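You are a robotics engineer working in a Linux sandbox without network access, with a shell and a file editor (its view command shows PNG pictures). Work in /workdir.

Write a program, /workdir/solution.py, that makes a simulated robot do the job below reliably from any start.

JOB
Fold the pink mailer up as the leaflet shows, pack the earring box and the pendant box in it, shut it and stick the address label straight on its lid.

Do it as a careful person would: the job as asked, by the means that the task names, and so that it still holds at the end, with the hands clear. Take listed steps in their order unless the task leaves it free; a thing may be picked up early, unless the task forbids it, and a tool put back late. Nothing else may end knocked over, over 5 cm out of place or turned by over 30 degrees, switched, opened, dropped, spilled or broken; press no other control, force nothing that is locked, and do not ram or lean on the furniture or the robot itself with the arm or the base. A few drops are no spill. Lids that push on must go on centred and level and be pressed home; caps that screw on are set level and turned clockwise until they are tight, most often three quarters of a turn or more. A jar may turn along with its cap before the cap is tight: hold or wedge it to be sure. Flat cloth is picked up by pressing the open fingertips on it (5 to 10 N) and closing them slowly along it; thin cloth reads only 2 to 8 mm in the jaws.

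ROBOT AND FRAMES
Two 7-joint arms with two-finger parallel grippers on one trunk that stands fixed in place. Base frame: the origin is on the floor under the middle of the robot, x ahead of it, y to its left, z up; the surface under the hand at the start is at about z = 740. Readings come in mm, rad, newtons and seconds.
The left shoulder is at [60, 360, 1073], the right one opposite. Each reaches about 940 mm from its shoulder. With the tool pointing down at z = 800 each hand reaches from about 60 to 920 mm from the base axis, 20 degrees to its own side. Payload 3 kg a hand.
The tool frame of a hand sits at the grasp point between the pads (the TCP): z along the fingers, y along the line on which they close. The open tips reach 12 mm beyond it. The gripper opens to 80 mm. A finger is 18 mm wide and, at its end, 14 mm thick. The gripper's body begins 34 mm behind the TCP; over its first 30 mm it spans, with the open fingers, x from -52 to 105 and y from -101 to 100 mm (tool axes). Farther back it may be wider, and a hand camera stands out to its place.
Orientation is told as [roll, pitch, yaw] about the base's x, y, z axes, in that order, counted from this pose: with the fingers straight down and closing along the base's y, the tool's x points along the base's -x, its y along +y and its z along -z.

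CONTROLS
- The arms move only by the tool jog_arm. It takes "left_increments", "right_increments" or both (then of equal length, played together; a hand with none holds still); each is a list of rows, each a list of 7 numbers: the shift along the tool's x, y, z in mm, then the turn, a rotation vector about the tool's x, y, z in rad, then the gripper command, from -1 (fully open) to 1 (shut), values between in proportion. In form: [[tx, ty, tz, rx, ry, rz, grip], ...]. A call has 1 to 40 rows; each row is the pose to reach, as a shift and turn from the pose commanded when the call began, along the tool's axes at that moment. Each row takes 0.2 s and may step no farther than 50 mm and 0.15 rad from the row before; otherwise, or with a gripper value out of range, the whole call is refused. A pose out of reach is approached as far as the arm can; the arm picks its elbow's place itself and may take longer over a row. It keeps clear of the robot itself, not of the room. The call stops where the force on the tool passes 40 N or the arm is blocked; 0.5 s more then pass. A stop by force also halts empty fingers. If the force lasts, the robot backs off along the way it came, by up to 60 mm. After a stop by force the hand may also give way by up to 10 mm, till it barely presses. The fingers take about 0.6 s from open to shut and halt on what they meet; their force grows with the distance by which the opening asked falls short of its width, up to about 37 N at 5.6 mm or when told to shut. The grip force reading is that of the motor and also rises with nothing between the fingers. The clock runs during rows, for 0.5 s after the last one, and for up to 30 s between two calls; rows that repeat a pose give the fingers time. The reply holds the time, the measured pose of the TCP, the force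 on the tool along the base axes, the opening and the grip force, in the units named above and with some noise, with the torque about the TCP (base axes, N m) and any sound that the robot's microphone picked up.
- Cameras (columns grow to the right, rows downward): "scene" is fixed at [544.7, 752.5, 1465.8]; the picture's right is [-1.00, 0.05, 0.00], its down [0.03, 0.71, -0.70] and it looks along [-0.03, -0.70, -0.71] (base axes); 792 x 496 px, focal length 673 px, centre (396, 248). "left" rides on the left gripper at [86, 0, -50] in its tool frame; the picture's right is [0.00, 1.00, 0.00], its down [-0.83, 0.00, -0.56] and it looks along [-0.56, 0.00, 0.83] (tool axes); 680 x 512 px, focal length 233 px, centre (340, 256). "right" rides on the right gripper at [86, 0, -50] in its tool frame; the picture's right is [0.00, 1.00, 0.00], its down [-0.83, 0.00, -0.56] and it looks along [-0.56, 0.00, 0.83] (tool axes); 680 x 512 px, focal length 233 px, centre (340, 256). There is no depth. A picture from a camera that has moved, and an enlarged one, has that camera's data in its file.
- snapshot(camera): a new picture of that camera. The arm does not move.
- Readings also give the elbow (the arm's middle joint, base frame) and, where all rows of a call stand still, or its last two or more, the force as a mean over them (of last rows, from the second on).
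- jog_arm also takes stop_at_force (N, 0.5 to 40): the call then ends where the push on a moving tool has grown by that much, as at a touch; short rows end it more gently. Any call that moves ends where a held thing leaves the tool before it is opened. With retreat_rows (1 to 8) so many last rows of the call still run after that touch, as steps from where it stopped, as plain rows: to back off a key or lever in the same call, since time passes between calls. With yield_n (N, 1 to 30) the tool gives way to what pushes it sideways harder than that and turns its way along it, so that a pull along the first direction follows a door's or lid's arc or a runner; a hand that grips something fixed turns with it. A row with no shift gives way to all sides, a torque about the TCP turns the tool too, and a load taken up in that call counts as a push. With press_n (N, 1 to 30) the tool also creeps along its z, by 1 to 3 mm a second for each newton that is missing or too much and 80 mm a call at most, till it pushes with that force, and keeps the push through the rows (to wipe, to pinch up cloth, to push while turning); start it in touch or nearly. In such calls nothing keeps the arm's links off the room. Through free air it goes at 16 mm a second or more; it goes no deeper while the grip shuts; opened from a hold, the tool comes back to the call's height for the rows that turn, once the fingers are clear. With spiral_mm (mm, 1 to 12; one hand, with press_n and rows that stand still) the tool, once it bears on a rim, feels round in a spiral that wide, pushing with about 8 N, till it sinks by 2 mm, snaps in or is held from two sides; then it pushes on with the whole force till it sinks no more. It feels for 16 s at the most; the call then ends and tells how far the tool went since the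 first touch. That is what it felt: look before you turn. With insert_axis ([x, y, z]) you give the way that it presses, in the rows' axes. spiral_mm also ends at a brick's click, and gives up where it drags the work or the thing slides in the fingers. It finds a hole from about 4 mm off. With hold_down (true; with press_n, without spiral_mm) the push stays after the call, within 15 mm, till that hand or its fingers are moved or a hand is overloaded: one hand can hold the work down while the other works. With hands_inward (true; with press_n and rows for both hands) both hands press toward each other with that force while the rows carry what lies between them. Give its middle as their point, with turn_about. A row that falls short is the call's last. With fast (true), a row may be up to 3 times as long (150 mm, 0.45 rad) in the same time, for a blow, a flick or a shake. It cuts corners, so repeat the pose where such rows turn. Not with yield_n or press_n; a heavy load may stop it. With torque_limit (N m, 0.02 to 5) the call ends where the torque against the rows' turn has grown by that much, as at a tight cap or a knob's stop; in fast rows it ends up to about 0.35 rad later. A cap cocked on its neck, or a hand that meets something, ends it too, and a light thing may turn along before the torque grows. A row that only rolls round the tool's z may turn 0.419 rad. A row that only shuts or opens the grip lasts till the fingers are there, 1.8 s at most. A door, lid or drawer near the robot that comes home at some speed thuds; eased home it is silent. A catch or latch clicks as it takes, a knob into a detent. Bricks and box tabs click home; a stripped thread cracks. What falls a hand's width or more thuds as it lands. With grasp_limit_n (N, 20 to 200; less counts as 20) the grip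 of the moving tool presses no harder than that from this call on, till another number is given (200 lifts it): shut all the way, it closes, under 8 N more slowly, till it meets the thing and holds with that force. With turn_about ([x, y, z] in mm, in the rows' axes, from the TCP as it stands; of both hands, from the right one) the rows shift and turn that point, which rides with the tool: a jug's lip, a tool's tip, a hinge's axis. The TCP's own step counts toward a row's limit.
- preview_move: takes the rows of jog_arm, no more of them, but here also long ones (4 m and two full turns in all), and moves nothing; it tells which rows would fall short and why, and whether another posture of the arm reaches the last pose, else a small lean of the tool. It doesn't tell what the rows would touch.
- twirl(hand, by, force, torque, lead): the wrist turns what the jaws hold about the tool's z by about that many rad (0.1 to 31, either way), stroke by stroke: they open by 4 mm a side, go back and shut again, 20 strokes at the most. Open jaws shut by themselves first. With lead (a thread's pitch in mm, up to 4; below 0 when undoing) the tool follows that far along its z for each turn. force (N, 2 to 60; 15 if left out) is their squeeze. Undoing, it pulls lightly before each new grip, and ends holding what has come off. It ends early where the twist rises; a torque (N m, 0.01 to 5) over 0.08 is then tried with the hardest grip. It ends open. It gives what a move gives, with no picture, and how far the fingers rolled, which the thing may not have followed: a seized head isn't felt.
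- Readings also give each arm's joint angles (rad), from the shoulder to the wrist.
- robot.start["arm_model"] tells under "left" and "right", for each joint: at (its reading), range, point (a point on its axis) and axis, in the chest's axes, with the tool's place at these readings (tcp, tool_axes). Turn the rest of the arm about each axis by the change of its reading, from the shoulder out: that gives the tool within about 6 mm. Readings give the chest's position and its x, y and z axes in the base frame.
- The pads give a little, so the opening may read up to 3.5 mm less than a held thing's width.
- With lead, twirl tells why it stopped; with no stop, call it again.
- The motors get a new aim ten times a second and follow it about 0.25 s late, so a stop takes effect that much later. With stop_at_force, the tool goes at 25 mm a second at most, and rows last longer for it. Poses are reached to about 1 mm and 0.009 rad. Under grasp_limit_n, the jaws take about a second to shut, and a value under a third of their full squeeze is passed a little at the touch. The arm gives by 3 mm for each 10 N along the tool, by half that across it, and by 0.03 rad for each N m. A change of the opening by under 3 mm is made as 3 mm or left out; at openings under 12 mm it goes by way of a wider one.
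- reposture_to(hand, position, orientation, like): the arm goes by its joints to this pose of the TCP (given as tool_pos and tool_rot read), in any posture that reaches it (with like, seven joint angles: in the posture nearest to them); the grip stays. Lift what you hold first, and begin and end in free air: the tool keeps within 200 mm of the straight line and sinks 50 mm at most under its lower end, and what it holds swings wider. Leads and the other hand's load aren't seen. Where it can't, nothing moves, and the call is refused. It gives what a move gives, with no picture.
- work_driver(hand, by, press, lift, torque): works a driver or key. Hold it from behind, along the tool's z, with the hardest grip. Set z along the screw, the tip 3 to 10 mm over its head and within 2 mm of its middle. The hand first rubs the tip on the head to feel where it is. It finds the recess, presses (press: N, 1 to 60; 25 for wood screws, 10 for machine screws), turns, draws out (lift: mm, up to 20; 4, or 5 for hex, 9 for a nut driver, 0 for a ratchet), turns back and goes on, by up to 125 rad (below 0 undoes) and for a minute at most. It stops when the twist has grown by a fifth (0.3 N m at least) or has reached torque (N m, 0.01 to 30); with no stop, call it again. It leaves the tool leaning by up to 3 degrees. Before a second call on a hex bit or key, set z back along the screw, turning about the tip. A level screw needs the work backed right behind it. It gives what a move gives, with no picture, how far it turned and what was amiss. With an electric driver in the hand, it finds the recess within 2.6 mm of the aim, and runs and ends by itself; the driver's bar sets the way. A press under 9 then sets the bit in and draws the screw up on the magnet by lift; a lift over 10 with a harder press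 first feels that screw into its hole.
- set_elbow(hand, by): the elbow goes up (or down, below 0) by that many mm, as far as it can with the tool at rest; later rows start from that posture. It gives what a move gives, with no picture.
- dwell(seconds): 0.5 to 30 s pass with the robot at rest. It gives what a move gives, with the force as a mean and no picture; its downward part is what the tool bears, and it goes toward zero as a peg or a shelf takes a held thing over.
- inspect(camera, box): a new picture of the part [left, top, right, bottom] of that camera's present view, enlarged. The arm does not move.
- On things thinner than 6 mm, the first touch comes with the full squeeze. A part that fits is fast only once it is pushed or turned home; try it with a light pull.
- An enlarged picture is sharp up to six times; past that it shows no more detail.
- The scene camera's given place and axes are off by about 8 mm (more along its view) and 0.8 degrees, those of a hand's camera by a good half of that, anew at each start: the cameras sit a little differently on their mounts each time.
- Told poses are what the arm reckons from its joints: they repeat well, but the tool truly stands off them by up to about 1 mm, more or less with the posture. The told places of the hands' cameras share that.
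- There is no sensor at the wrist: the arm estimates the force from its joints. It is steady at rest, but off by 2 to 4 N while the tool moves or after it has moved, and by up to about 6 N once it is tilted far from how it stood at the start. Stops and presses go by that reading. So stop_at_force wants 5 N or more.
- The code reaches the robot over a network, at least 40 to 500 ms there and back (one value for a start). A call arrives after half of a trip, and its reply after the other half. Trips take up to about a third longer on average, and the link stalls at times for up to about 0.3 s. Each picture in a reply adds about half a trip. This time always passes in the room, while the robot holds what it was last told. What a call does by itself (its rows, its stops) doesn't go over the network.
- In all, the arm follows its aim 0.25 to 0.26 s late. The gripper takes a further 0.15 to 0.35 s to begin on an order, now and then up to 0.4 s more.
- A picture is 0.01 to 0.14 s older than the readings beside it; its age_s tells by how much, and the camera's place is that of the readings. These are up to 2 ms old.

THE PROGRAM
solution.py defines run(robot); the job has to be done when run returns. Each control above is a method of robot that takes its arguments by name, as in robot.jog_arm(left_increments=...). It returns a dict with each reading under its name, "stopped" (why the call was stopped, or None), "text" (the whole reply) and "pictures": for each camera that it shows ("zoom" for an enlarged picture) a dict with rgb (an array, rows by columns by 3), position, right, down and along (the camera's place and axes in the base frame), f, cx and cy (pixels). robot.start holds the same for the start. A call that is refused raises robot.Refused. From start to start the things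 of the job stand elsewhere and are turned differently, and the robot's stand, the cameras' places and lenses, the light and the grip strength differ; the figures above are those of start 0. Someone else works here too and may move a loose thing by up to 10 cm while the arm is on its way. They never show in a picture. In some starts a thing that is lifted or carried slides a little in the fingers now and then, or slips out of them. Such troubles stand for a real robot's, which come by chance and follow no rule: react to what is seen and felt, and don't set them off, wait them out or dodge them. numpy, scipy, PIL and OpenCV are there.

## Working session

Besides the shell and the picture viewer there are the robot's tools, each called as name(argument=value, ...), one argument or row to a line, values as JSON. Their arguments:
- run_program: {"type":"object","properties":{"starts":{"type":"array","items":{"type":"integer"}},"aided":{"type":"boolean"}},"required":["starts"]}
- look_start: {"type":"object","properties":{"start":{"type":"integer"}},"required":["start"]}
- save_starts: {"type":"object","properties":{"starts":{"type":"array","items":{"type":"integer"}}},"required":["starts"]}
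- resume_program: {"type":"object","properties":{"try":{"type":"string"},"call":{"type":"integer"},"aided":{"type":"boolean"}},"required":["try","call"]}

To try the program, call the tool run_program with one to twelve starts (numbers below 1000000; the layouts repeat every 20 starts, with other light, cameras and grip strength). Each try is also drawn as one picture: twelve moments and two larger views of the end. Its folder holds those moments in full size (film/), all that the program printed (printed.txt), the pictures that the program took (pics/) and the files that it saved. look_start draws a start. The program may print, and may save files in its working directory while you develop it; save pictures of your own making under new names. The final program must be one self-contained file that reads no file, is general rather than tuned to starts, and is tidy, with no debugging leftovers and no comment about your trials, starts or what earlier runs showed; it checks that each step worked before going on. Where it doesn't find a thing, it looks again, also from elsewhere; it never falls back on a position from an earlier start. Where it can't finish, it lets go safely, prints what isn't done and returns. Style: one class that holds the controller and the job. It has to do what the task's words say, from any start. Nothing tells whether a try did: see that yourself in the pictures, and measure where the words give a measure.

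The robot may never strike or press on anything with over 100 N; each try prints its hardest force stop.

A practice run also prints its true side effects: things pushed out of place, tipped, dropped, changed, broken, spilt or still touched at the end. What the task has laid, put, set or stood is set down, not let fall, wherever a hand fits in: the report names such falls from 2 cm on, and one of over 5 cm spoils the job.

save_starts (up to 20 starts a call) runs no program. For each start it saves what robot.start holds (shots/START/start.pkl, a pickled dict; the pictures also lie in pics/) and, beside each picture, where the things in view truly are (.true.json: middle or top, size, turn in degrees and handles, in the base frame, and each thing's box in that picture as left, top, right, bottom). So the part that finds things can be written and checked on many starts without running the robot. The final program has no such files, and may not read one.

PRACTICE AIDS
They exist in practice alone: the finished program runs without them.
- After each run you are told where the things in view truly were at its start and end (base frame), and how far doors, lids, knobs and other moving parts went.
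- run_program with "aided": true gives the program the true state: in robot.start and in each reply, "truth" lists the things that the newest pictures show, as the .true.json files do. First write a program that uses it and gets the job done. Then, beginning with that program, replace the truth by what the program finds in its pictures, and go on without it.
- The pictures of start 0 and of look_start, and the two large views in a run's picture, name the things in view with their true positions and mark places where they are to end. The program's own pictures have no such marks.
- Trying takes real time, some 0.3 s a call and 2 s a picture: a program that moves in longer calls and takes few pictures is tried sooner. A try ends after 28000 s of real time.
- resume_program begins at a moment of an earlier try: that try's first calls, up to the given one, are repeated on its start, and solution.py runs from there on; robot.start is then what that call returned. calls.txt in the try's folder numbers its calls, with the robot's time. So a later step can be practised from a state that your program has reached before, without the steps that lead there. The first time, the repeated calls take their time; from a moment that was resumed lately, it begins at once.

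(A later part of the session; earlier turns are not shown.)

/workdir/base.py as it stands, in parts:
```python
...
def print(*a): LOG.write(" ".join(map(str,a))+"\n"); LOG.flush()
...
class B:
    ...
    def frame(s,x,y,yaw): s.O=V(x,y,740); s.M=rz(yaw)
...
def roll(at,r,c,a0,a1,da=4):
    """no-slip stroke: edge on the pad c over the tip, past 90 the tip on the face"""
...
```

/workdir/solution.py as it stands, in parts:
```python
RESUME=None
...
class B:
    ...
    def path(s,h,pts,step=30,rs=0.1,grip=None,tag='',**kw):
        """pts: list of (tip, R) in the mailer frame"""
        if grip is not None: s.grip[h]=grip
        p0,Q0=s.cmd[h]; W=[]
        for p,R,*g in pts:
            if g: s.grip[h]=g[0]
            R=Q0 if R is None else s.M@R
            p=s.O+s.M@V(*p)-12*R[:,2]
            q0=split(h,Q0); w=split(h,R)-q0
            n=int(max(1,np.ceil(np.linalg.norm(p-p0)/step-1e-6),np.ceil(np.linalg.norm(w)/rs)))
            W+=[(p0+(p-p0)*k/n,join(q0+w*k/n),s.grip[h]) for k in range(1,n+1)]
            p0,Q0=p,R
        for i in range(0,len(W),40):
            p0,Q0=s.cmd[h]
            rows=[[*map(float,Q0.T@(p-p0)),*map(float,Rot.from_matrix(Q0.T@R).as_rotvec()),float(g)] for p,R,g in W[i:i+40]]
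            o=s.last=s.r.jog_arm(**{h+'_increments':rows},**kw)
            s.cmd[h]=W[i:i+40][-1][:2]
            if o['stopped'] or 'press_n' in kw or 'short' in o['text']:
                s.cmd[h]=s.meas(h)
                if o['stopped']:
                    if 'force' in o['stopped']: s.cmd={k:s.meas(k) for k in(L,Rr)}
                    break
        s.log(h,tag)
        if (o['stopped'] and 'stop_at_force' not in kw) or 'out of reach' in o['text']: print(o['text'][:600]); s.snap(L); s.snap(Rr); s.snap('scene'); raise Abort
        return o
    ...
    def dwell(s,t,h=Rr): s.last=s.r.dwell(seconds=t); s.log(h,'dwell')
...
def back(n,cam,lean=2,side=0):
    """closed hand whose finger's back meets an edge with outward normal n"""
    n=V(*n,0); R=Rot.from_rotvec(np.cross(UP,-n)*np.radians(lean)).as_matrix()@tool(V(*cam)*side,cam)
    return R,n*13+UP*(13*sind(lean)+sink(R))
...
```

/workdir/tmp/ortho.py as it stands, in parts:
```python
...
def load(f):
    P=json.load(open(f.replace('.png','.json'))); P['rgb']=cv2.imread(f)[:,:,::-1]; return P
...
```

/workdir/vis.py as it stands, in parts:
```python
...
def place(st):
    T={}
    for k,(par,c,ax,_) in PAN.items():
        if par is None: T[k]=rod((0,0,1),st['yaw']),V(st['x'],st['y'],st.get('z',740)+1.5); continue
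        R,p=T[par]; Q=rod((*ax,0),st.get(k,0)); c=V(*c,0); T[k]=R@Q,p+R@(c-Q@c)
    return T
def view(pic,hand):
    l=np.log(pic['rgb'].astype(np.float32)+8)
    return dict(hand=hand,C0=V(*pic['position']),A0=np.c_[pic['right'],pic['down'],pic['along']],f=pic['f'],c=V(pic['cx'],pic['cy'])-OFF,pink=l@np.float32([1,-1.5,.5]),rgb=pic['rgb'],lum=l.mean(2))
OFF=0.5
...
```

View /workdir/tmp/m.png

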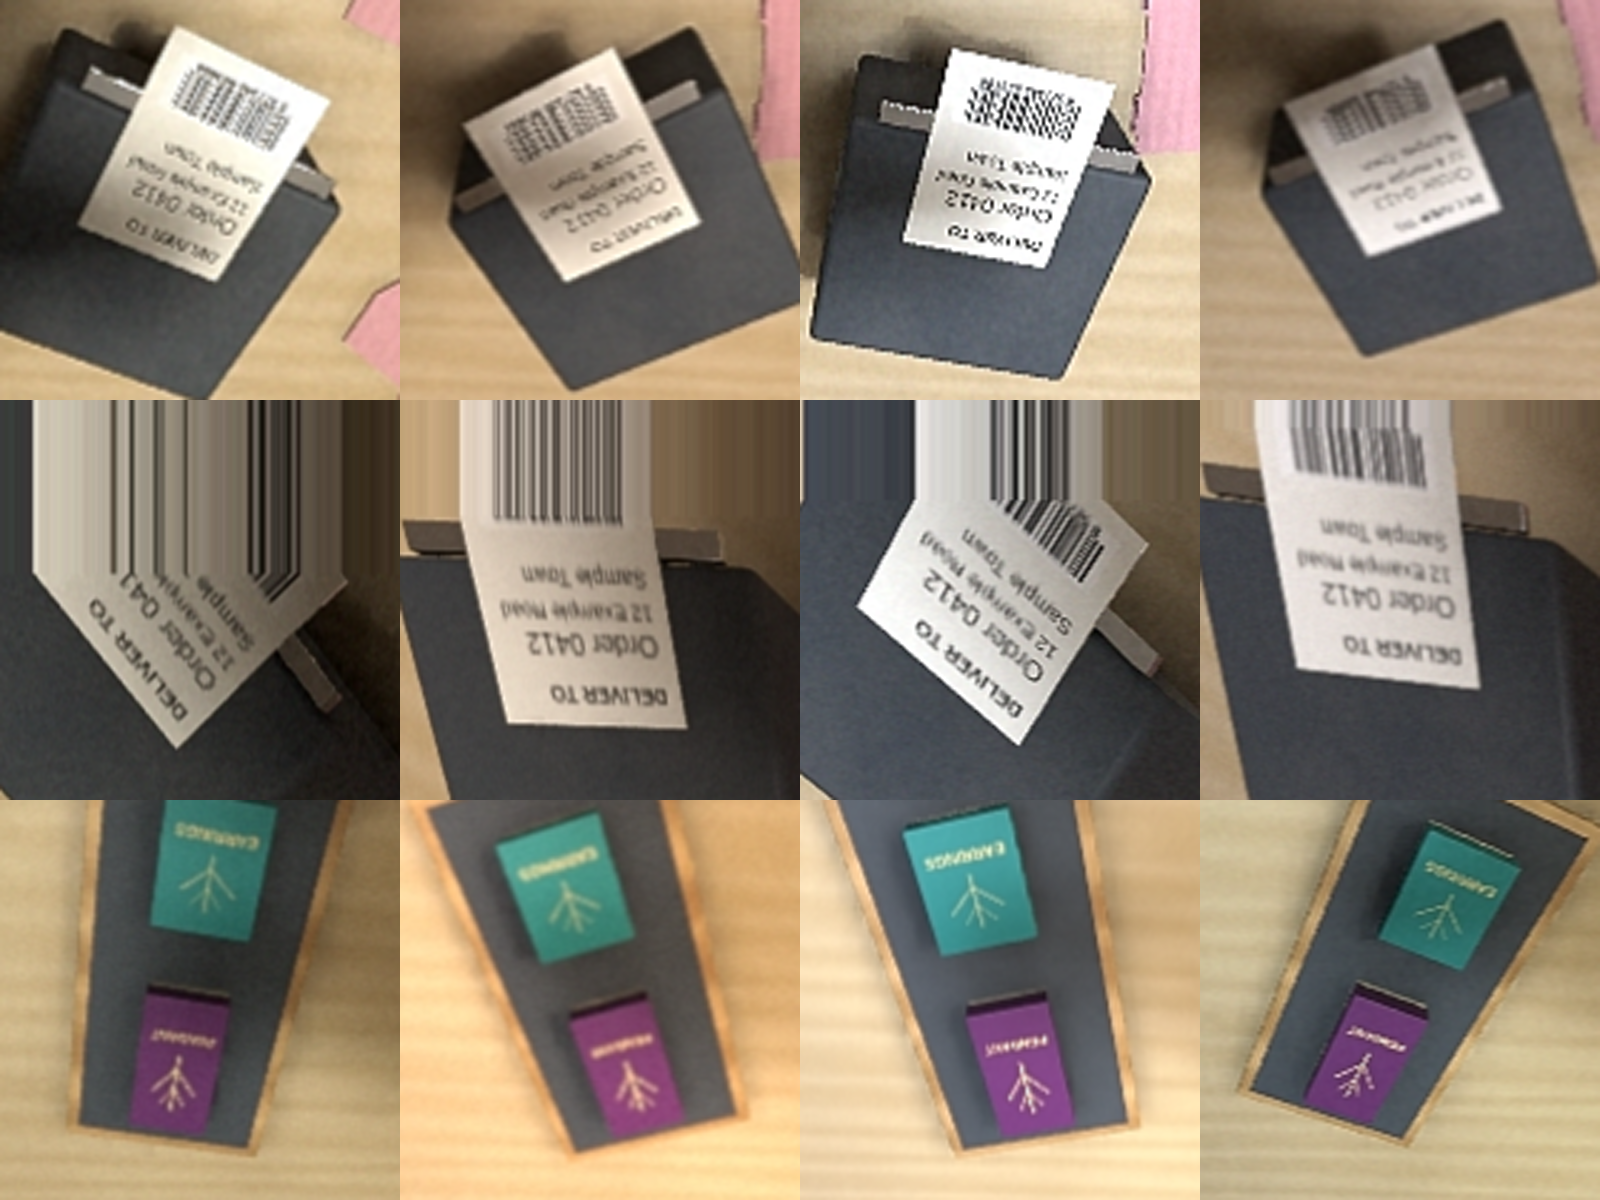

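```bash
cd /workdir && mkdir -p src && cat > src/a_head.py <<'E'
"""Fold the pink mailer, pack the two jewellery boxes, shut it and stick the label on.

Work is planned in the frame of the thing at hand: u to its right, v to its back and z up from
the table, in mm and degrees.  A pose is (fingertip, tool axes) or (fingertip, tool axes, opening).
Things are found by fitting their outlines to the hand cameras' pictures.
"""
import cv2
import numpy as np
from scipy.spatial.transform import Rotation

LEFT, RIGHT = "left", "right"
HAND = {-1: LEFT, 1: RIGHT}
X, Y, Z = np.eye(3)
TABLE = 740.0
TIP = 12.0                      # the fingertips' reach beyond the TCP
FACING = -90.0                  # yaw of a thing whose front faces the robot
FLAT_TOOL = np.diag([-1.0, 1.0, -1.0])
LOWEST_YAW = {LEFT: -262.0, RIGHT: -88.0}   # each wrist reaches one full turn from here


class Trouble(Exception):
    """A step did not go as planned."""


# ---------------------------------------------------------------- geometry

def vec(*values):
    return np.array(values, float)


def sin(degrees):
    return np.sin(np.radians(degrees))


def cos(degrees):
    return np.cos(np.radians(degrees))


def heading(degrees):
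    return vec(cos(degrees), sin(degrees))


def turn(axis, degrees):
    return Rotation.from_rotvec(vec(*axis) * np.radians(degrees)).as_matrix()


def span(first, last, step):
    """Even steps from first to last, both included."""
    return np.linspace(first, last, int(np.ceil(abs(last - first) / step)) + 1)


def tool(fingers, camera):
    """Tool axes from the way the fingers point and the side that the camera is on."""
    z = vec(*fingers) / np.linalg.norm(fingers)
    x = vec(*camera) - z * (z @ camera)
    x /= np.linalg.norm(x)
    return np.c_[x, np.cross(z, x), z]


DOWN = tool(-Z, -Y)             # fingers down, closing along u, camera to the front


def split(hand, axes):
    """Tool axes as a tilt and a yaw within the wrist's range, for blending orientations."""
    normal = np.cross(-Z, axes[:, 2])
    size = np.linalg.norm(normal)
    tilt = normal * np.arctan2(size, -axes[2, 2]) / max(size, 1e-9)
    level = Rotation.from_rotvec(-tilt).as_matrix() @ axes @ FLAT_TOOL
    lowest = np.radians(LOWEST_YAW[hand])
    return np.r_[tilt, (np.arctan2(level[1, 0], level[0, 0]) - lowest) % (2 * np.pi) + lowest]


def join(parts):
    return (Rotation.from_rotvec(parts[:3]) * Rotation.from_rotvec(Z * parts[3])).as_matrix() @ FLAT_TOOL


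# ---------------------------------------------------------------- shapes
# A shape is a tree of flat panels, name -> (parent, point on the hinge, hinge axis, outline).
# Its state holds x, y, z and yaw of the first panel's middle and an angle for each hinge.

def rectangle(u0, u1, v0, v1):
    return [(u0, v0), (u1, v0), (u1, v1), (u0, v1)]


def shape(name, colour, thickness, panels):
    rims = {}
    for key, (*_, outline) in panels.items():
        corners = np.c_[outline, np.zeros(len(outline))]
        rim = []
        for a, b in zip(corners, np.roll(corners, -1, 0)):
            length = np.linalg.norm(b - a)
            count = max(1, int(length / 4))
            rim += [np.r_[a + (b - a) * (k + 0.5) / count, (b - a) / length] for k in range(count)]
        rims[key] = np.array(rim)
    return dict(name=name, colour=colour, half=thickness / 2, panels=panels, rims=rims)


def slab(name, colour, width, length, thickness):
    outline = rectangle(-width / 2, width / 2, -length / 2, length / 2)
    return dict(shape(name, colour, thickness, {"base": (None, None, None, outline)}), width=width)


def part(side, name):
    return f"{HAND[side]} {name}"


def mailer_panels():
    ear = [(80, 58), (130, 58), (130, 97.3), (105, 111.5), (80, 113.3)]
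    wing = [(73, 117), (79, 118), (93, 125), (105.5, 135.5), (124.5, 161), (124.5, 195.5), (73, 213.5)]
    tuck = [(68, 221), (68, 253), (66, 261), (61, 268.5), (54, 273.3), (46, 275)]
    panels = {
        "base": (None, None, None, rectangle(-83, 83, -54.4, 54.4)),
        "front wall": ("base", -54.4 * Y, -X, rectangle(-80, 80, -115.5, -54.4)),
        "back wall": ("base", 54.4 * Y, X, rectangle(-80, 80, 54.4, 116)),
        "lid": ("back wall", 116 * Y, X, rectangle(-73, 73, 116, 220.5)),
        "tuck flap": ("lid", 221 * Y, X, tuck + [(-u, v) for u, v in tuck[::-1]]),
    }
    for side in HAND:
        for name, parent, hinge, outline in (
                ("front ear", "front wall", 80, [(u, -v) for u, v in ear]),
                ("back ear", "back wall", 80, ear),
                ("lid wing", "lid", 73, wing),
                ("outer wall", "base", 83, rectangle(83, 144, -55.7, 55.7)),
                ("wall top", part(side, "outer wall"), 144, rectangle(144, 150.7, -51.5, 51.5)),
                ("inner wall", part(side, "wall top"), 150.7,
                 [(150.7, -51.5), (210.8, -48.5), (210.8, 48.5), (150.7, 51.5)])):
            panels[part(side, name)] = (parent, side * hinge * X, -side * Y, [(side * u, v) for u, v in outline])
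    return panels


MAILER = shape("mailer", "pink", 3, mailer_panels())
EARRING_BOX = slab("earring box", "teal", 48, 62, 18)
PENDANT_BOX = slab("pendant box", "purple", 44, 85, 18)
LABEL = slab("label", "white", 60, 80, 0)
BOARD_HEIGHT, FEEDER_HEIGHT, LID_HEIGHT = 11.0, 75.0, 64.5


def placed(thing, state):
    """Axes and origin of every panel, in the base frame."""
    frames = {}
    for key, (parent, point, axis, _) in thing["panels"].items():
        if parent is None:
            frames[key] = turn(Z, state["yaw"]), vec(state["x"], state["y"], state["z"])
        else:
            axes, origin = frames[parent]
            fold = turn(axis, state.get(key, 0))
            frames[key] = axes @ fold, origin + axes @ (point - fold @ point)
    return frames


def solids(thing, state):
    """The corners of every panel, in the base frame."""
    return [np.array([(u, v, z) for u, v in thing["panels"][key][3] for z in (-thing["half"], thing["half"])])
            @ axes.T + origin for key, (axes, origin) in placed(thing, state).items()]


def hand_solids(tip, axes, gap):
    """Points on the parts of a hand, a little enlarged."""
    g = gap / 2
    boxes = [(-23, 23, -103, 103, 44, 125), (-54, 116, -20, 20, 54, 112), (-52, 52, -52, 52, 120, 320),
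             (-11, 11, g - 2, g + 17, -2, 22), (-12, 12, g - 2, g + 29, 20, 46),
             (-11, 11, -g - 17, 2 - g, -2, 22), (-12, 12, -g - 29, 2 - g, 20, 46)]
    grids = [np.mgrid[x0:x1:5j, y0:y1:5j, -d0:-d1:5j] for x0, x1, y0, y1, d0, d1 in boxes]
    return [grid.reshape(3, -1).T @ axes.T + tip for grid in grids]


E
cat > src/b_vision.py <<'E'
# ---------------------------------------------------------------- vision

# colour -> (weights of log red, green and blue; least step at an edge; level over the background)
COLOURS = {"pink": ((1, -1.5, 0.5), 0.14, 0.16), "purple": ((1, -1.5, 0.5), 0.25, 0.58),
           "teal": ((-1, 1.5, -0.5), 0.25, 0.3), "white": ((0.33, 0.33, 0.33), 0.3, -0.4),
           "pale": ((-1, 1.5, -0.5), 0.14, -0.16)}


def channel(view, colour):
    return view["log"] @ np.float32(COLOURS[colour][0])


def mount(view, error):
    """Correct a view's camera by a shift (mm) and a turn (degrees) in its own axes."""
    position, axes = view["told"]
    view["position"], view["axes"] = position + axes @ error[:3], axes @ turn(error[3:], 1)


def project(view, points):
    local = (points - view["position"]) @ view["axes"]
    return view["centre"] + view["f"] * local[..., :2] / np.maximum(local[..., 2:], 5)


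def sample(picture, pixels):
    """Values between pixels; zero beyond the picture."""
    pixels = np.float32(np.clip(pixels, -9, 9999))
    return cv2.remap(picture, pixels[..., 0], pixels[..., 1], cv2.INTER_LINEAR)


def fill(size, polygons):
    mask = np.zeros(size, np.uint8)
    for polygon in polygons:
        if len(polygon):
            cv2.fillConvexPoly(mask, cv2.convexHull(np.int32(np.round(polygon * 16))), 1, cv2.LINE_8, 4)
    return np.float32(mask)


def draw(view, bodies):
    """The silhouette of convex bodies in a view."""
    ahead = [body[(body - view["position"]) @ view["axes"][:, 2] > 12] for body in bodies]
    return fill(view["log"].shape[:2], [project(view, body) for body in ahead])


def evidence(view, colour):
    """+1 where a view shows the colour, -1 where it shows something else, 0 where it is blind."""
    level = view["background"] @ COLOURS[colour][0] + COLOURS[colour][2]
    return np.float32(np.clip((channel(view, colour) - level) * 10, -1, 1) * view["free"])


def contour(view, thing, state):
    """Points of the thing's rims that lie on its silhouette: panels, places, outward normals."""
    mask = draw(view, solids(thing, state))
    found = []
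    for key, (axes, origin) in placed(thing, state).items():
        points = thing["rims"][key][:, :3] @ axes.T + origin
        pixels = project(view, points)
        along = project(view, points + thing["rims"][key][:, 3:] @ axes.T) - pixels
        normals = along[:, ::-1] * (1, -1) / (np.linalg.norm(along, axis=1, keepdims=True) + 1e-9)
        face = thing["half"] * axes[:, 2]
        for outward in (normals, -normals):
            upper = ((project(view, points + face) - pixels) * outward).sum(1, keepdims=True)
            rim = points + face * np.sign(upper)
            across = project(view, rim)[:, None] + outward[:, None] * vec(-4, -1, 2, 3.5, 5)[:, None]
            inside = sample(mask, across) > 0.5
            keep = inside[:, 1] & ~inside[:, 2:].any(1) & (sample(view["free"], across).min(1) > 0.9)
            found += [(key, p, n) for p, n in zip(rim[keep], outward[keep])]
    return found


def edge_offsets(picture, pixels, normals, reach, least_step):
    """How far along each normal the picture falls off, to a fraction of a pixel, and whether it does."""
    steps = np.arange(-reach - 3, reach + 3.1, 0.5)
    line = pixels[:, None] + normals[:, None] * steps[:, None]
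    beside = (normals[:, ::-1] * (1, -1))[:, None]
    profile = np.mean([sample(picture, line + beside * k) for k in (-1, 0, 1)], 0)
    fall = cv2.filter2D(profile, -1, np.r_[np.ones(6), 0, -np.ones(6)][None])[:, 6:-6]
    steps = steps[6:-6]
    best = (fall * np.exp(-(steps / reach) ** 2 / 2)).argmax(1)
    window = np.take_along_axis(profile, best[:, None] + np.arange(13), 1)
    high, low = window[:, :3].mean(1), window[:, -3:].mean(1)
    share = np.clip((window[:, 1:-1] - low[:, None]) / np.maximum(high - low, 0.01)[:, None], -0.2, 1.2)
    return steps[best] + share.sum(1) / 2 - 2.75, (high - low > least_step) & (best > 0) & (best < len(steps) - 1)


def motion(thing, state, key, panels, points):
    """How points on the given panels move for one mm or degree of a state variable."""
    if key in ("x", "y", "z"):
        return np.eye(3)["xyz".index(key)]
    axes, origin = placed(thing, state)["base" if key == "yaw" else key]
    if key == "yaw":
        return np.radians(np.cross(Z, points - origin))
    carried = {key}
    for name, (parent, *_) in thing["panels"].items():
        if parent in carried:
            carried.add(name)
    _, point, axis, _ = thing["panels"][key]
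    moves = np.array([panel in carried for panel in panels])
    return np.radians(np.cross(axes @ axis, points - origin - axes @ point)) * moves[:, None]


def fit(views, thing, guess, slack, mounts=None):
    """Fit a thing's silhouette to the views, varying the state variables in slack by about that much.

    With mounts, the cameras' mounting errors are fitted too.  Returns the state, the uncertainty of
    each variable and the share of the silhouette that the worst view bears out.
    """
    keys, cameras = list(slack), list(mounts or ())
    spread = np.r_[[slack[key] for key in keys], [5, 5, 5, 0.6, 0.6, 0.6] * len(cameras)]
    pictures = [channel(view, thing["colour"]) for view in views]
    state, change = dict(guess), np.zeros(len(spread))
    for reach in (16, 10, 6, 4, 3, 3):
        slopes, misses, owners = [], [], []
        for number, (view, picture) in enumerate(zip(views, pictures)):
            rim = contour(view, thing, state)
            if len(rim) < 12:
                return guess, slack, 0.0
            panels, points, normals = (np.array(column) for column in zip(*rim))
            offsets, seen = edge_offsets(picture, project(view, points), normals, reach, COLOURS[thing["colour"]][1])
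            local = (points - view["position"]) @ view["axes"]
            pull = np.c_[normals, -(normals * local[:, :2]).sum(1) / local[:, 2]] * view["f"] / local[:, 2:]
            columns = [(motion(thing, state, key, panels, points) * (pull @ view["axes"].T)).sum(1) for key in keys]
            columns += [np.c_[-pull, np.radians(np.cross(pull, local))] * (view["camera"] == camera)
                        for camera in cameras]
            slopes.append(np.column_stack(columns))
            misses.append(np.where(seen, offsets, 1e3))
            owners += [number] * len(rim)
        slopes, misses, step = np.vstack(slopes), np.concatenate(misses), np.zeros(len(spread))
        for power in (1, 1, 2, 2):
            weights = (1 + ((misses - slopes @ step) / max(0.6, reach / 6)) ** 2) ** -power * (misses < 1e3)
            normal = slopes.T @ (slopes * weights[:, None]) + np.diag(spread ** -2.0)
            step = np.linalg.solve(normal, slopes.T @ (weights * misses) - change / spread ** 2)
        change += step
        state.update({key: guess.get(key, 0) + delta for key, delta in zip(keys, change)})
        for camera, error in zip(cameras, change[len(keys):].reshape(-1, 6)):
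            mounts[camera] = error.copy()
            for view in views:
                if view["camera"] == camera:
                    mount(view, error)
    borne_out = np.bincount(owners, np.abs(misses - slopes @ step) < 1.5) / np.bincount(owners)
    return state, dict(zip(keys, np.sqrt(np.diag(np.linalg.inv(normal))))), borne_out.min()


def scan(views, thing, state, key, angles):
    """The hinge angle at which the silhouette agrees best with the views; ties go to the expected one."""
    pictures = [evidence(view, thing["colour"]) for view in views]

    def score(angle):
        bodies = solids(thing, {**state, key: angle})
        return (sum((draw(view, bodies) * picture).sum() for view, picture in zip(views, pictures))
                - 4 * abs(angle - state[key]))
    return max([state[key], *angles], key=score)


def search(view, thing, guess, reach, turns, surround=None):
    """The best place for a thing within reach of a guess, from a top view of what the camera sees."""
    cell, size = 3.0, 110 if thing is MAILER else 45
    eye, level = view["position"], guess["z"] + thing["half"]
    count = size + int(reach / cell)
    grid = np.stack(np.meshgrid(*[np.arange(-count, count + 1) * cell] * 2, [level]), -1)[:, :, 0]
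    ground = sample(evidence(view, thing["colour"]), project(view, grid + (guess["x"], guess["y"], 0)))

    def shadow(body, state):
        cast = [eye + (points - eye) * (level - eye[2]) / np.minimum(points[:, 2:] - eye[2], -20)
                for points in solids(body, state)]
        return fill((2 * size + 1,) * 2, [(points[:, :2] - (state["x"], state["y"])) / cell + size for points in cast])

    best = -np.inf, guess
    for yaw in guess["yaw"] + turns:
        state = dict(guess, yaw=yaw)
        inside = shadow(thing, state)
        around = (shadow(surround, state) if surround else cv2.dilate(inside, np.ones((9, 9)))) * (1 - inside)
        scores = cv2.matchTemplate(ground, inside / inside.sum() - around / around.sum(), cv2.TM_CCORR)
        _, score, _, (column, row) = cv2.minMaxLoc(scores)
        if score > best[0]:
            best = score, dict(state, x=guess["x"] + (column + size - count) * cell,
                               y=guess["y"] + (row + size - count) * cell)
    return best


E
cat > /tmp/k.py <<'E'
import pickle,json,time
exec(open('src/a_head.py').read()+open('src/b_vision.py').read())
np.set_printoptions(suppress=True,precision=1,linewidth=200)
FEEDER=shape('feeder','white',0,{'base':(None,None,None,rectangle(-60,60,-14,100))})
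def mkview(pic,cam):
    log=np.log(np.float32(pic['rgb'])+8); free=np.zeros(log.shape[:2],'f'); free[3:-3,3:-3]=1
    v=dict(camera=cam,told=(vec(*pic['position']),np.c_[pic['right'],pic['down'],pic['along']]),f=pic['f'],centre=vec(pic['cx'],pic['cy'])-.5,log=log,free=free); mount(v,np.zeros(6))
    g=np.mgrid[380:860:8,-520:520:8,740:741].reshape(3,1,-1).transpose(1,2,0); q=project(v,g); ok=sample(free,q)>.9
    v['background']=np.median(sample(log,q)[ok],0); return v
for s in range(20):
    d=pickle.load(open(f'shots/{s}/start.pkl','rb')); th={}
    for c in('left','right','scene'): th.update({x['name']:x for x in json.load(open(f'shots/{s}/pics/000_{c}.true.json'))['things']})
    out=[]; t0=time.time()
    for c,thing,n,z in(('scene',MAILER,'pink mailer',741.5),('right',MAILER,'pink mailer',741.5),('left',EARRING_BOX,'earring box',760),('left',PENDANT_BOX,'pendant box',760),('right',LABEL,'address label',815),('scene',LABEL,'address label',815)):
        v=mkview(d['pictures'][c],c); sc,st=search(v,thing,dict(x=550,y=0,z=z,yaw=-90),250 if thing is MAILER else 450,np.arange(-180,180,6) if thing in(MAILER,LABEL) else np.arange(-90,90,6),FEEDER if thing is LABEL else None)
        t=th[n]; out.append('%.2f %s'%(sc,np.round(vec(st['x'],st['y'],st['yaw'])-(*t['centre'][:2],t['yaw'])).astype(int)))
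    print(s,' | '.join(out),'%.1f'%(time.time()-t0))
E
./k
```

```text
0 1.07 [-6 15 -3] | 1.31 [-3 -3  3] | 1.47 [  0 -11  11] | 1.02 [  0 -12 -13] | 1.54 [481 643 -17] | 1.61 [-236   49  109] 0.7
1 1.55 [ 7 27 -1] | 1.72 [-2 -6 -1] | 1.64 [-8 -6 -1] | 0.92 [-10  -2   5] | 1.46 [-32 182 -66] | 1.72 [181  41 -66] 0.7
2 0.86 [-7 16  1] | 0.58 [-4 -2  1] | 1.63 [ 3 -5  8] | 1.01 [  5  -2 -10] | 1.82 [-2 -5 -1] | 1.52 [-377  202  -91] 0.7
3 1.39 [ -3 -16   1] | 1.17 [ 0 -7  1] | 1.50 [ 7 -4 -6] | 0.84 [ 4 -5  0] | 1.81 [ 3 -9  2] | 1.72 [ -6 -15   2] 0.6
4 1.36 [  5 -17   0] | 1.30 [5 4 0] | 1.60 [  6 -11  -3] | 1.01 [  5 -11  -9] | 1.76 [1 6 4] | 1.72 [  4 -30   4] 0.7
5 1.15 [ 4 -6 -1] | 1.67 [ 7  0 -1] | 1.44 [ 10  -5 -14] | 1.03 [ 7 -4 10] | 1.56 [-1 -2  5] | 1.63 [ -28  -29 -133] 0.7
6 0.69 [-11 -17  -1] | 1.46 [ 1  1 -1] | 1.51 [ 8  1 -6] | 1.01 [7 1 0] | 1.87 [ 0 -8  1] | 1.53 [-180  166 -185] 0.7
7 1.03 [  8 -38   1] | 1.78 [2 4 1] | 1.54 [ 12 -15  -1] | 0.96 [  7 -14  -1] | 1.44 [  2 179 -82] | 1.50 [ 89 -25  86] 0.7
8 1.30 [-7 12 -3] | 1.64 [-1 -6  3] | 1.65 [-4 -2  4] | 1.19 [-4 -2 -2] | 1.42 [-49 167 -90] | 1.57 [ -19    8 -102] 0.7
9 1.62 [ 4  9 -1] | 0.97 [ 4  0 -1] | 1.39 [ 9 -2 -3] | 0.71 [ 7 -5 -3] | 1.46 [135  27 110] | 1.67 [-228  462   92] 0.7
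10 1.18 [-36 -10   1] | 0.61 [ 21 -19  -5] | 1.60 [  6  -3 -12] | 0.98 [  6  -5 -12] | 1.46 [437 369 139] | 1.51 [-25 315 -83] 0.7
11 1.10 [12 -9  1] | 1.48 [-3 -3  1] | 1.53 [  5 -10  -3] | 0.86 [ 1 -3  3] | 1.41 [370 460 -81] | 1.66 [ -80   31 -105] 0.7
12 1.60 [ 14 -11  -3] | 1.51 [-4  4 -3] | 1.58 [ 4 -7 -6] | 1.20 [ 2 -7 -6] | 1.79 [-8 -6  5] | 1.66 [-458  537 -151] 0.7
13 0.65 [ 6 -3  0] | 0.57 [-3  0  0] | 1.53 [ 5 -4  4] | 1.21 [ 5 -8 10] | 1.51 [100 -47  37] | 1.55 [-386  145   85] 0.7
14 0.78 [ 30 -58   2] | 0.92 [ 3 -4  2] | 1.31 [ -5 -12   7] | 0.97 [ -4 -17  13] | 1.38 [  93   93 -129] | 1.56 [-270 -126  105] 0.6
15 1.29 [-8  6 -2] | 1.15 [-5 -3 -2] | 1.63 [-5 -1  3] | 1.11 [-6 -3  9] | 1.80 [-10 -10   3] | 1.60 [-181  113  -75] 0.6
16 1.60 [ 17 -18  -1] | 1.48 [-1 -6 -1] | 1.54 [-2 -9 -4] | 1.08 [ -4  -8 -10] | 1.78 [-2 -4  6] | 1.47 [-428   53   66] 0.8
17 0.72 [-6  8  3] | 0.68 [ 3 -4  3] | 1.48 [  3 -11  -3] | 1.06 [ 1 -5 -3] | 1.86 [ 2 -5  3] | 1.68 [-1 10  3] 0.8
18 1.69 [ 7 13 -1] | 1.70 [-2  1 -1] | 1.53 [ 4 -7  7] | 1.09 [ 2 -9  7] | 1.84 [ 0 -7  5] | 1.71 [ 9 17  5] 0.8
19 0.72 [150 -35 129] | 0.28 [180 -59  -3] | 1.48 [-5 -5  0] | 0.96 [ -5  -7 -12] | 1.36 [ 332  138 -125] | 1.69 [  5 -24   1] 0.8
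```

```bash
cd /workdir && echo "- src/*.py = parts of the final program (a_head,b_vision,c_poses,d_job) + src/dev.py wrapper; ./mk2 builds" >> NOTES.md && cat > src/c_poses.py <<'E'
# ---------------------------------------------------------------- hand poses on the mailer

CORNER = vec(83, 1.5)           # an outer wall's hinge, as (distance from the middle, height)


def sink(axes):
    """How far a tilted fingertip reaches below its middle."""
    return 8.5 * abs(axes[2, 0])


def finger_back(hinge, outward, camera, lean):
    """Poses of a shut hand whose finger's back stands some way out from a hinge and up from the table."""
    axes = turn(np.cross(outward, Z), lean) @ tool(-Z, camera)
    return lambda out, up: (hinge + outward * (out + 13) + Z * (up + 13 * sin(lean)), axes, 0)


def flap_arc(reach, bite, angle):
    """Where the finger's back carries a flap at this angle, the edge lying bite above the fingertip."""
    point = reach * heading(angle) - (0, bite) if angle < 90 else (reach - bite) * heading(angle)
    return point + 1.5 * heading(angle - 90) + (0, 1.5)


def ear_axes(side, end, wall, ear):
    """The foot of an ear's hinge, the way up the hinge and the way along the ear; end is -1 at the front."""
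    up, inward = vec(0, end * cos(wall), sin(wall)), vec(0, -end * sin(wall), cos(wall))
    return vec(side * 80, end * 54.4, 1.5), up, side * X * cos(ear) + inward * sin(ear)


def front_ear_pinch(side, wall, ear, out=0):
    foot, up, along = ear_axes(side, -1, wall, ear)
    return foot + up * (39 + out) + along * 40, tool(-up, along)


def back_ear_pinch(wall, ear, out=0):
    foot, up, along = ear_axes(1, 1, wall, ear)
    away = up * cos(32) + along * sin(32)
    return foot + up * 42 + along * 36 + away * out, tool(-away, along)


def back_ear_push(ear, out=0):
    """The open hand's inner finger against the right ear of the standing back wall."""
    foot, up, along = ear_axes(1, 1, 90, ear)
    axes, normal = turn(X, 20) @ DOWN, vec(sin(ear), cos(ear), 0)
    clear = 1.5 + out + 9 * abs(axes[:, 0] @ normal) + 7 * abs(axes[:, 1] @ normal)
    return foot + up * 38 + along * 40 + normal * clear + 47 * X, axes, 80


def roll_pose(side, wall, curl, gap, v, pitch, out=0):
    """The inner pad carries the inner wall's edge, with the outer wall and the curl at these angles."""
    joint = CORNER + 61 * heading(wall) + 6.7 * heading(wall + curl / 2)
    angle, axes = wall + curl, turn(X, pitch) @ DOWN
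    if angle < 90:
        pad = joint + 59.5 * heading(angle) + (14, -12)
    elif angle < 180:
        pad = joint + 47.5 * heading(angle) + (14, 0)
    else:
        pad = joint + 33.5 * heading(angle)
    s, z = pad + 1.5 * heading(angle - 90) + (gap / 2 + out, sink(axes) * (angle > 90))
    return vec(side * s, v, z), axes, gap


def roll_path(side, keys, v, pitch):
    """Roll poses through keys of (outer wall, curl, opening)."""
    poses = []
    for first, last in zip(keys, keys[1:]):
        wall, curl, gap = np.abs(vec(*last) - first)
        count = int(np.ceil(max(2 * wall + curl, gap) / 7))
        poses += [roll_pose(side, *key, v, pitch) for key in np.linspace(first, last, count + 1)[1:]]
    return poses


def wall_push(side, wall, height, gap, lean, out=0):
    """The outer pad on an outer wall, so far up from its hinge, with the hand leaning outward."""
    pad = CORNER + height * heading(wall)
    if wall < 90 - lean:
        pad += 8 * heading(wall) - 8 * heading(90 - lean)
    s, z = pad + 1.5 * heading(wall - 90) - heading(-lean) * gap / 2 + (out, 0)
    return vec(side * s, -10, z), turn(Y, side * lean) @ turn(X, 6) @ DOWN, gap


def flap_push(hinge, flat, angle, reach, axes):
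    """Shut fingertips on the outside of a flap of the upright lid, which folds toward the front."""
    along, normal = flat * cos(angle) - Y * sin(angle), flat * sin(angle) + Y * cos(angle)
    clear = 1.5 + 9 * abs(axes[:, 0] @ normal) + 14 * abs(axes[:, 1] @ normal)
    return hinge + along * reach + normal * clear, axes, 0


def wing_push(side, angle):
    tilt, swing = np.interp(angle, [0, 90, 160], [55, 47, 26]), np.interp(angle, [0, 160], [-15, 25])
    away = vec(side * cos(swing) * cos(tilt), -sin(swing) * cos(tilt), sin(tilt))
    return flap_push(vec(side * 73, 55, 122), side * X, angle, 36, tool(-away, -Z))


def tuck_push(angle):
    reach = np.interp(angle, [90, 130], [36, 44])
    return flap_push(vec(35, 55, 168), Z, angle, reach, turn(Y, 8) @ tool(-Z, X))


def lid_corner_pinch(out=0):
    away = vec(-sin(55), 0, cos(55))
    return vec(-60, 55, 146) + away * out, tool(-away, -X)


def upright(angle):
    """The way that tips from straight up toward the front by an angle."""
    return vec(0, -sin(angle), cos(angle))


def tuck_pinch(angle, out=0):
    return vec(20, 55, 168) + upright(angle) * (36 + out), tool(-upright(angle), X)


def lid_straddle(lid, tuck, lean, on_lid=False):
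    """The open hand over the lid's front crease: the front finger on the tuck flap, or the rear one on the lid."""
    gap, reach = 44, 36
    crease, across = vec(0, 54.6, 63) + 105 * upright(lid), upright(lean + 90)
    if on_lid:
        tip = crease - reach * upright(lid) + 1.5 * upright(lid - 90) + across * gap / 2
    else:
        beyond = 14 * (lid + tuck - lean < 90)
        tip = (crease + 1.5 * upright(lid + tuck - 90) + (reach + beyond) * upright(lid + tuck)
               - across * (gap / 2 + beyond))
    return tip, tool(-upright(lean), X), gap


LABEL_RISE = vec(0, -cos(40), sin(40))      # the way the label's held end points out of the pinch
LABEL_AWAY = LABEL_RISE * cos(50) - X * sin(50)
LABEL_AXES = tool(-LABEL_AWAY, X * cos(50) + LABEL_RISE * sin(50))
FEEDER_TOP = shape("feeder", "white", 0, {"base": (None, None, None, rectangle(-60, 60, -14, 100))})


E
cat > src/d_job.py <<'E'
# ---------------------------------------------------------------- the job

class Job:
    FOLD_PLACE = (403, -7, -90)     # the front wall overhangs the table's edge here
    RAISE_PLACE = (500, 30, -82)
    ROLL_PLACE = (460, 80, -105)
    PACK_PLACE = (520, 30, -90)

    def __init__(self, robot):
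        self.robot = robot
        self.reading = robot.start
        self.aim = {hand: self.measured(hand) for hand in (LEFT, RIGHT)}
        self.gap = {LEFT: 80, RIGHT: 80}
        self.mounts = {LEFT: np.zeros(6), RIGHT: np.zeros(6)}
        self.backgrounds = {}
        self.mailer, self.doubt = {}, {}
        self.clicks = 0
        self.work_at(0, 0, FACING)

    def steps(self):
        return [
            ("find the mailer", self.survey),
            ("draw the mailer near", self.draw_near),
            ("fold the front wall up", self.fold_front_wall),
            ("fold the right front ear in", self.fold_front_ear, 1),
            ("fold the right back ear in", self.fold_back_ear, 1),
            ("fold the left front ear in", self.fold_front_ear, -1),
            ("fold the left back ear in", self.fold_back_ear, -1),
            ("crease the left wall", self.crease_left_wall),
            ("raise the back wall and lock the left wall", self.lock_left_wall),
            ("turn the right back ear in again", self.refold_back_ear),
            ("lock the right wall", self.lock_right_wall),
            ("set the mailer square", self.set_square),
            ("pack the pendant box", self.pack, PENDANT_BOX, 25),
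            ("pack the earring box", self.pack, EARRING_BOX, -24),
            ("fold the tuck flap and the right lid wing", self.fold_tuck_and_wing),
            ("fold the left lid wing", self.fold_left_wing),
            ("shut the lid", self.shut_lid),
            ("stick the label on", self.stick_label),
            ("press the label down", self.press_label),
        ]

    def run(self):
        steps = self.steps()
        for number, (name, step, *arguments) in enumerate(steps):
            if not self.attempt(name, step, arguments):
                print("Not done:", "; ".join(name for name, *_ in steps[number:]))
                return
        print("The mailer is folded, packed, shut and labelled.")

    def attempt(self, name, step, arguments):
        for _ in range(1):
            try:
                step(*arguments)
                return True
            except (Trouble, self.robot.Refused) as trouble:
                print(f"Could not {name}: {trouble}")
        return False

    # ---- moving

    def work_at(self, x, y, yaw):
        self.origin, self.axes = vec(x, y, TABLE), turn(Z, yaw)

    def work_on(self, state):
        self.work_at(state["x"], state["y"], state["yaw"])

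    def measured(self, hand):
        """The fingertips' place and the tool axes in the base frame."""
        axes = Rotation.from_euler("xyz", self.reading[f"{hand}_tool_rot"]).as_matrix() @ FLAT_TOOL
        return vec(*self.reading[f"{hand}_tool_pos"]) + TIP * axes[:, 2], axes

    def tip(self, hand):
        return (self.aim[hand][0] - self.origin) @ self.axes

    def give(self, hand):
        """How far the fingertips are pushed off their aim."""
        return (self.measured(hand)[0] - self.aim[hand][0]) @ self.axes

    def hear(self, reading):
        self.reading = reading
        self.clicks += sum(line.count("click") for line in reading["text"].splitlines() if "heard" in line)

    def wait(self, seconds):
        self.hear(self.robot.dwell(seconds=seconds))

    def follow(self, hand, poses, step=30, **options):
        """Move through poses of the working frame in rows of at most step mm; True if stopped by a touch."""
        tip, axes = self.aim[hand]
        targets = []
        for new_tip, new_axes, *gap in poses:
            self.gap[hand] = gap[0] if gap else self.gap[hand]
            new_tip, new_axes = self.origin + self.axes @ new_tip, axes if new_axes is None else self.axes @ new_axes
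            before, after = split(hand, axes), split(hand, new_axes)
            count = int(max(1, np.ceil(np.linalg.norm(new_tip - tip) / step - 1e-6),
                            np.ceil(np.linalg.norm(after - before) / (0.1 if step < 40 else 0.14))))
            targets += [(tip + (new_tip - tip) * share, join(before + (after - before) * share), self.gap[hand])
                        for share in np.arange(1, count + 1) / count]
            tip, axes = new_tip, new_axes
        for first in range(0, len(targets), 40):
            batch, (tip, axes) = targets[first:first + 40], self.aim[hand]
            rows = [np.r_[(t - TIP * a[:, 2] - tip) @ axes + TIP * Z, Rotation.from_matrix(axes.T @ a).as_rotvec(),
                          1 - gap / 40].tolist() for t, a, gap in batch]
            self.hear(self.robot.jog_arm(**{f"{hand}_increments": rows}, **options))
            self.aim[hand] = batch[-1][:2]
            stopped = self.reading["stopped"]
            if stopped:
                self.aim = {each: self.measured(each) for each in self.aim}
                if "stop_at_force" in options and "force" in stopped:
                    return True
                raise Trouble(f"the {hand} hand was stopped: {stopped}")
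            if "short" in self.reading["text"]:
                shortfall = np.linalg.norm(self.give(hand))
                self.aim[hand] = self.measured(hand)
                if shortfall > 8:
                    raise Trouble(f"the {hand} hand falls {shortfall:.0f} mm short")
        return False

    def go(self, hand, tip, axes=None, gap=None, step=30, **options):
        return self.follow(hand, [(vec(*tip), axes, self.gap[hand] if gap is None else gap)], step, **options)

    def shift(self, hand, by, step=30, **options):
        return self.go(hand, self.tip(hand) + by, step=step, **options)

    def grip(self, hand, gap, **options):
        self.follow(hand, [(self.tip(hand), None, gap)] * 3, **options)

    def rise(self, hand, height=130):
        self.shift(hand, 8 * Z, step=4)
        self.shift(hand, max(12, height - self.tip(hand)[2]) * Z)

    def park(self, side):
        """Hold a hand high over its own side of the table."""
        frame = self.origin, self.axes
        self.work_at(0, 0, FACING)
        self.go(HAND[side], (side * 330, 480, 260), DOWN, step=45)
        self.origin, self.axes = frame

    def hold_down(self, hand, u, v, lean, depth, hover=100):
        """Pin the card to the table with the open fingertips, the hand leaning toward the back."""
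        axes = turn(X, -lean) @ DOWN
        self.follow(hand, [(vec(u, v, z + sink(axes)), axes, 80) for z in (hover, 7)])
        self.go(hand, (u, v, sink(axes) - depth), step=1.5)

    def haul(self, hand, poses, place):
        """Go through poses on the mailer while taking it along to a place."""
        start = vec(*(self.mailer[key] for key in ("x", "y", "yaw")))
        moved = []
        for number, (tip, axes) in enumerate(poses, 1):
            x, y, yaw = start + (place - start) * number / len(poses)
            frame = turn(Z, yaw)
            moved.append(((vec(x, y, TABLE) + frame @ tip - self.origin) @ self.axes, self.axes.T @ frame @ axes))
        self.follow(hand, moved)
        self.mailer.update(zip(("x", "y", "yaw"), place))
        self.work_on(self.mailer)

    def way_to(self, place):
        """How far the mailer is from a place, in mm, with a degree counting as three."""
        x, y, yaw = place
        return max(np.hypot(x - self.mailer["x"], y - self.mailer["y"]), 3 * abs(yaw - self.mailer["yaw"]))

    # ---- looking

    def view(self, hand):
        """A picture from a hand at rest, with the corrected camera and the part that the hands leave free."""
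        self.wait(0.5)
        picture = self.robot.snapshot(camera=hand)["pictures"][hand]
        view = dict(camera=hand, f=picture["f"], centre=vec(picture["cx"], picture["cy"]) - 0.5,
                    told=(vec(*picture["position"]), np.c_[picture["right"], picture["down"], picture["along"]]),
                    log=np.log(np.float32(picture["rgb"]) + 8))
        mount(view, self.mounts[hand])
        hands = [body for each in self.aim
                 for body in hand_solids(*self.measured(each), self.reading[f"{each}_finger_gap"])]
        view["free"] = np.pad(1 - draw(view, hands)[4:-4, 4:-4], 4)
        if hand not in self.backgrounds:
            table = project(view, np.stack(np.meshgrid(range(380, 860, 8), range(-520, 520, 8), [TABLE]), -1)[:, :, 0])
            self.backgrounds[hand] = np.median(sample(view["log"], table)[sample(view["free"], table) > 0.9], 0)
        view["background"] = self.backgrounds[hand]
        return view

    def measure(self, views, expected):
        """Fit the mailer to views; expected gives the angles of hinges that may have changed much."""
        guess = {**self.mailer, **expected}
        slack = {key: 3 for key in MAILER["panels"] if key in guess}
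        slack.update(dict.fromkeys(expected, 12), x=15, y=15, yaw=6)
        state, doubt, share = fit(views, MAILER, guess, slack)
        if share < 0.6:
            guess = search(views[-1], MAILER, guess, 130, np.arange(-45, 46, 3))[1]
            state, doubt, share = max((state, doubt, share), fit(views, MAILER, guess, slack), key=lambda f: f[2])
        scanned = dict(state)
        for key in expected:
            scanned[key] = scan(views, MAILER, scanned, key, range(0, 121, 6))
        if scanned != state:
            state, doubt, share = max((state, doubt, share), fit(views, MAILER, scanned, slack), key=lambda f: f[2])
        return state, doubt, share

    def look(self, hand, expected=None):
        """Find the mailer anew, from farther up if need be, and work in its frame."""
        for _ in range(3):
            state, doubt, share = self.measure([self.view(hand)], expected or {})
            if share > 0.5 and max(doubt["x"], doubt["y"], doubt["yaw"] * 2) < 1.5:
                self.mailer, self.doubt = state, doubt
                self.work_on(state)
                return
            self.shift(hand, 40 * Z)
        raise Trouble("the mailer is not seen as expected")

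    def require(self, key, least, most=180):
        if not least <= self.mailer[key] <= most:
            raise Trouble(f"the {key} stands at {self.mailer[key]:.0f} degrees")

    def survey(self):
        """Find the flat mailer and, from several views of it, the hand cameras' mounting errors."""
        for side in HAND:
            self.park(side)
        self.work_at(0, 0, FACING)
        views, guess = [], None
        for side, hand in HAND.items():
            views.append(self.view(hand))
            self.go(hand, (side * 70, 450, 250), DOWN, step=45)
            views.append(self.view(hand))
            if guess is None:
                middle = dict(x=550, y=0, z=TABLE + 1.5, yaw=FACING)
                guess = search(views[-1], MAILER, middle, 250, np.arange(-180, 180, 4))[1]
            for u, v, yaw in ((130, 560, 90), (-40, 520, -55)):
                self.go(hand, (side * u, v, 230), turn(Z, side * yaw) @ DOWN, step=45)
                views.append(self.view(hand))
            self.park(side)
        slack = dict(x=20, y=20, yaw=8)
        guess = fit(views[1:2], MAILER, guess, slack)[0]
        self.mailer, self.doubt, share = fit(views, MAILER, guess, slack, self.mounts)
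        if share < 0.6:
            raise Trouble("the views of the flat mailer do not agree")
        self.work_on(self.mailer)

    def find(self, hand, thing, guess, reach):
        """A jewellery box or the label within reach of a guess, or None."""
        view = self.view(hand)
        label = thing is LABEL
        if reach:
            turns = np.arange(-180 if label else -90, 180 if label else 90, 5)
            guess = search(view, thing, dict(guess, yaw=FACING), reach, turns, FEEDER_TOP if label else None)[1]
        state, _, share = fit([view], thing, guess, dict(x=15, y=15, yaw=15))
        return state if share > 0.55 else None

    def close_in(self, hand, thing, guess, viewpoints, hover):
        """Find a thing from one of the viewpoints, then hover by it until it is seen to lie still."""
        for viewpoint in viewpoints:
            self.work_at(0, 0, FACING)
            self.go(hand, viewpoint, DOWN, gap=80, step=45)
            state = self.find(hand, thing, guess, 300)
            for _ in range(4):
                if state is None:
                    break
                self.work_on(state)
                self.follow(hand, hover)
                before, state = state, self.find(hand, thing, state, 0) or self.find(hand, thing, state, 130)
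                if state and np.hypot(state["x"] - before["x"], state["y"] - before["y"]) < 8:
                    self.work_on(state)
                    return state
            self.rise(hand, 200)
        raise Trouble(f"the {thing['name']} is not found")

    # ---- folding the tray

    def draw_near(self):
        for _ in range(5):
            self.go(RIGHT, (0, 20, 110), DOWN, gap=80)
            self.look(RIGHT)
            way = self.way_to(self.FOLD_PLACE)
            if way < 7:
                return
            self.hold_down(RIGHT, 0, 20, 0, 1.5, hover=40)
            self.haul(RIGHT, [(vec(0, 20, -1.5), DOWN)] * int(way / 3 + 1), self.FOLD_PLACE)
            self.rise(RIGHT, 40)
        raise Trouble("the mailer does not follow the hand")

    def lift_edge(self, hand, at, reach, bite, preload, relief, angle, hover=80):
        """Feel for a flat flap's edge with the back of a finger and swing it up; returns the flap's reach."""
        outward, low = at(1, 0)[0] - at(0, 0)[0], 1.5 - bite
        self.follow(hand, [at(reach + 6, hover), at(reach + 6, 5)])
        self.follow(hand, [at(reach + 6, low)], step=2)
        out = reach - preload
        for _ in range(5):
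            self.follow(hand, [at(out, low)], step=2)
            give = self.give(hand) @ outward
            if give > preload - 0.6:
                break
            out -= max(1, preload - give)
        else:
            raise Trouble("no edge is felt")
        reach = out + give
        self.follow(hand, [at(*flap_arc(reach - preload * max(0, 1 - a / 50) + relief * min(a / 90, 1), bite, a)
                              + (0, 1.5 * max(0, 1 - a / 30))) for a in [1.5, 3, 5, 7.5, *span(10, angle, 3.5)]])
        return reach

    def fold_front_wall(self):
        self.go(LEFT, (-150, -90, 150), tool(-Z, -X), gap=0, step=45)
        self.hold_down(RIGHT, 85, 26, 8, 4.5)
        at = finger_back(vec(-52, -53.4, 0), -Y, -X, -6)
        reach = self.lift_edge(LEFT, at, 61, 10, 1, 0, 156, hover=50)
        self.wait(7)
        self.follow(LEFT, [at(*flap_arc(reach, 10, a)) for a in span(151, 70, 6)])
        self.rise(LEFT)
        self.rise(RIGHT)
        self.look(LEFT, {"front wall": 86})
        self.require("front wall", 70)

    def fold_front_ear(self, side):
        hand, other, ear = HAND[side], HAND[-side], part(side, "front ear")
        self.go(hand, (side * 160, -54, 130))
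        self.go(other, (-side * 60, 165, 130), DOWN)
        self.go(hand, (side * 120, -10, 130), tool(-Z, side * X), gap=30)
        self.look(hand)
        self.hold_down(other, -side * 60, 168, 4, 3)
        wall, now = self.mailer["front wall"], self.mailer.get(ear, 0)
        self.follow(hand, [front_ear_pinch(side, wall, now, 56)])
        self.follow(hand, [front_ear_pinch(side, wall, now)], step=12)
        self.grip(hand, 0)
        self.follow(hand, [front_ear_pinch(side, 87, a) for a in span(now, 150, 5.5)])
        self.wait(6)
        self.follow(hand, [front_ear_pinch(side, 87, a) for a in span(150, 90, 6)])
        self.grip(hand, 30)
        self.follow(hand, [front_ear_pinch(side, 87, 90, 56)])
        self.go(hand, (side * 30, -10, 125))
        self.look(hand, {ear: 86, "front wall": 86})
        self.go(hand, (side * 170, 0, 130), DOWN)
        self.rise(other)
        self.require(ear, 70)

    def fold_back_ear(self, side):
        hand, other, ear = HAND[side], HAND[-side], part(side, "back ear")
        self.go(other, (-side * 115, 26, 130))
        self.go(hand, (side * 150, 83, 130), DOWN, gap=0)
        self.look(hand)
        self.hold_down(other, -side * 115, 26, 4, 4.5)
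        at = finger_back(vec(side * 80, 83, 0), side * X, -Y, 2)
        reach = self.lift_edge(hand, at, 50, 2, 2, 2, 46)
        self.wait(1)
        self.follow(hand, [at(reach + 4, 30), at(reach + 4, 8)], step=10)
        most = 140 if side > 0 else 150
        self.follow(hand, [at(*flap_arc(reach, 11, a)) for a in span(20, most, 4.5)])
        self.wait(6)
        self.follow(hand, [at(*flap_arc(reach, 11, a)) for a in span(most - 5, 70, 8)])
        self.rise(hand, 110)
        self.go(hand, (side * 30, 116, 130))
        self.look(hand, {ear: 0.58 * most})
        self.go(hand, (side * 170, 40, 130))
        if side > 0:
            self.rise(other)
        self.require(ear, 65)

    def curl_wall(self, side):
        """Bend an inner wall up so that a pad can get under its edge."""
        hand, inner = HAND[side], part(side, "inner wall")
        self.lift_edge(hand, finger_back(vec(side * 147.3, 0, 0), side * X, -Y, 2), 63, 2, 2, 3, 66)
        self.wait(4)
        self.shift(hand, vec(side * 45, 0, 10), step=8)
        self.rise(hand, 100)
        self.look(hand, {inner: 17, part(side, "wall top"): 11})

    def roll_wall(self, side, keys, v, pitch):
        hand = HAND[side]
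        tip, axes, gap = roll_pose(side, *keys[0], v, pitch, out=8)
        self.follow(hand, [(tip + 70 * Z, axes, gap), (tip, axes)])
        self.follow(hand, [roll_pose(side, *keys[0], v, pitch)], step=2)
        self.follow(hand, roll_path(side, keys, v, pitch))

    def crease_left_wall(self):
        """Roll the left wall once while the back wall still lies flat, so that it stays hooked over."""
        keys = [(0, 28, 70), (20, 35, 70), (45, 45, 70), (70, 55, 70), (90, 65, 70),
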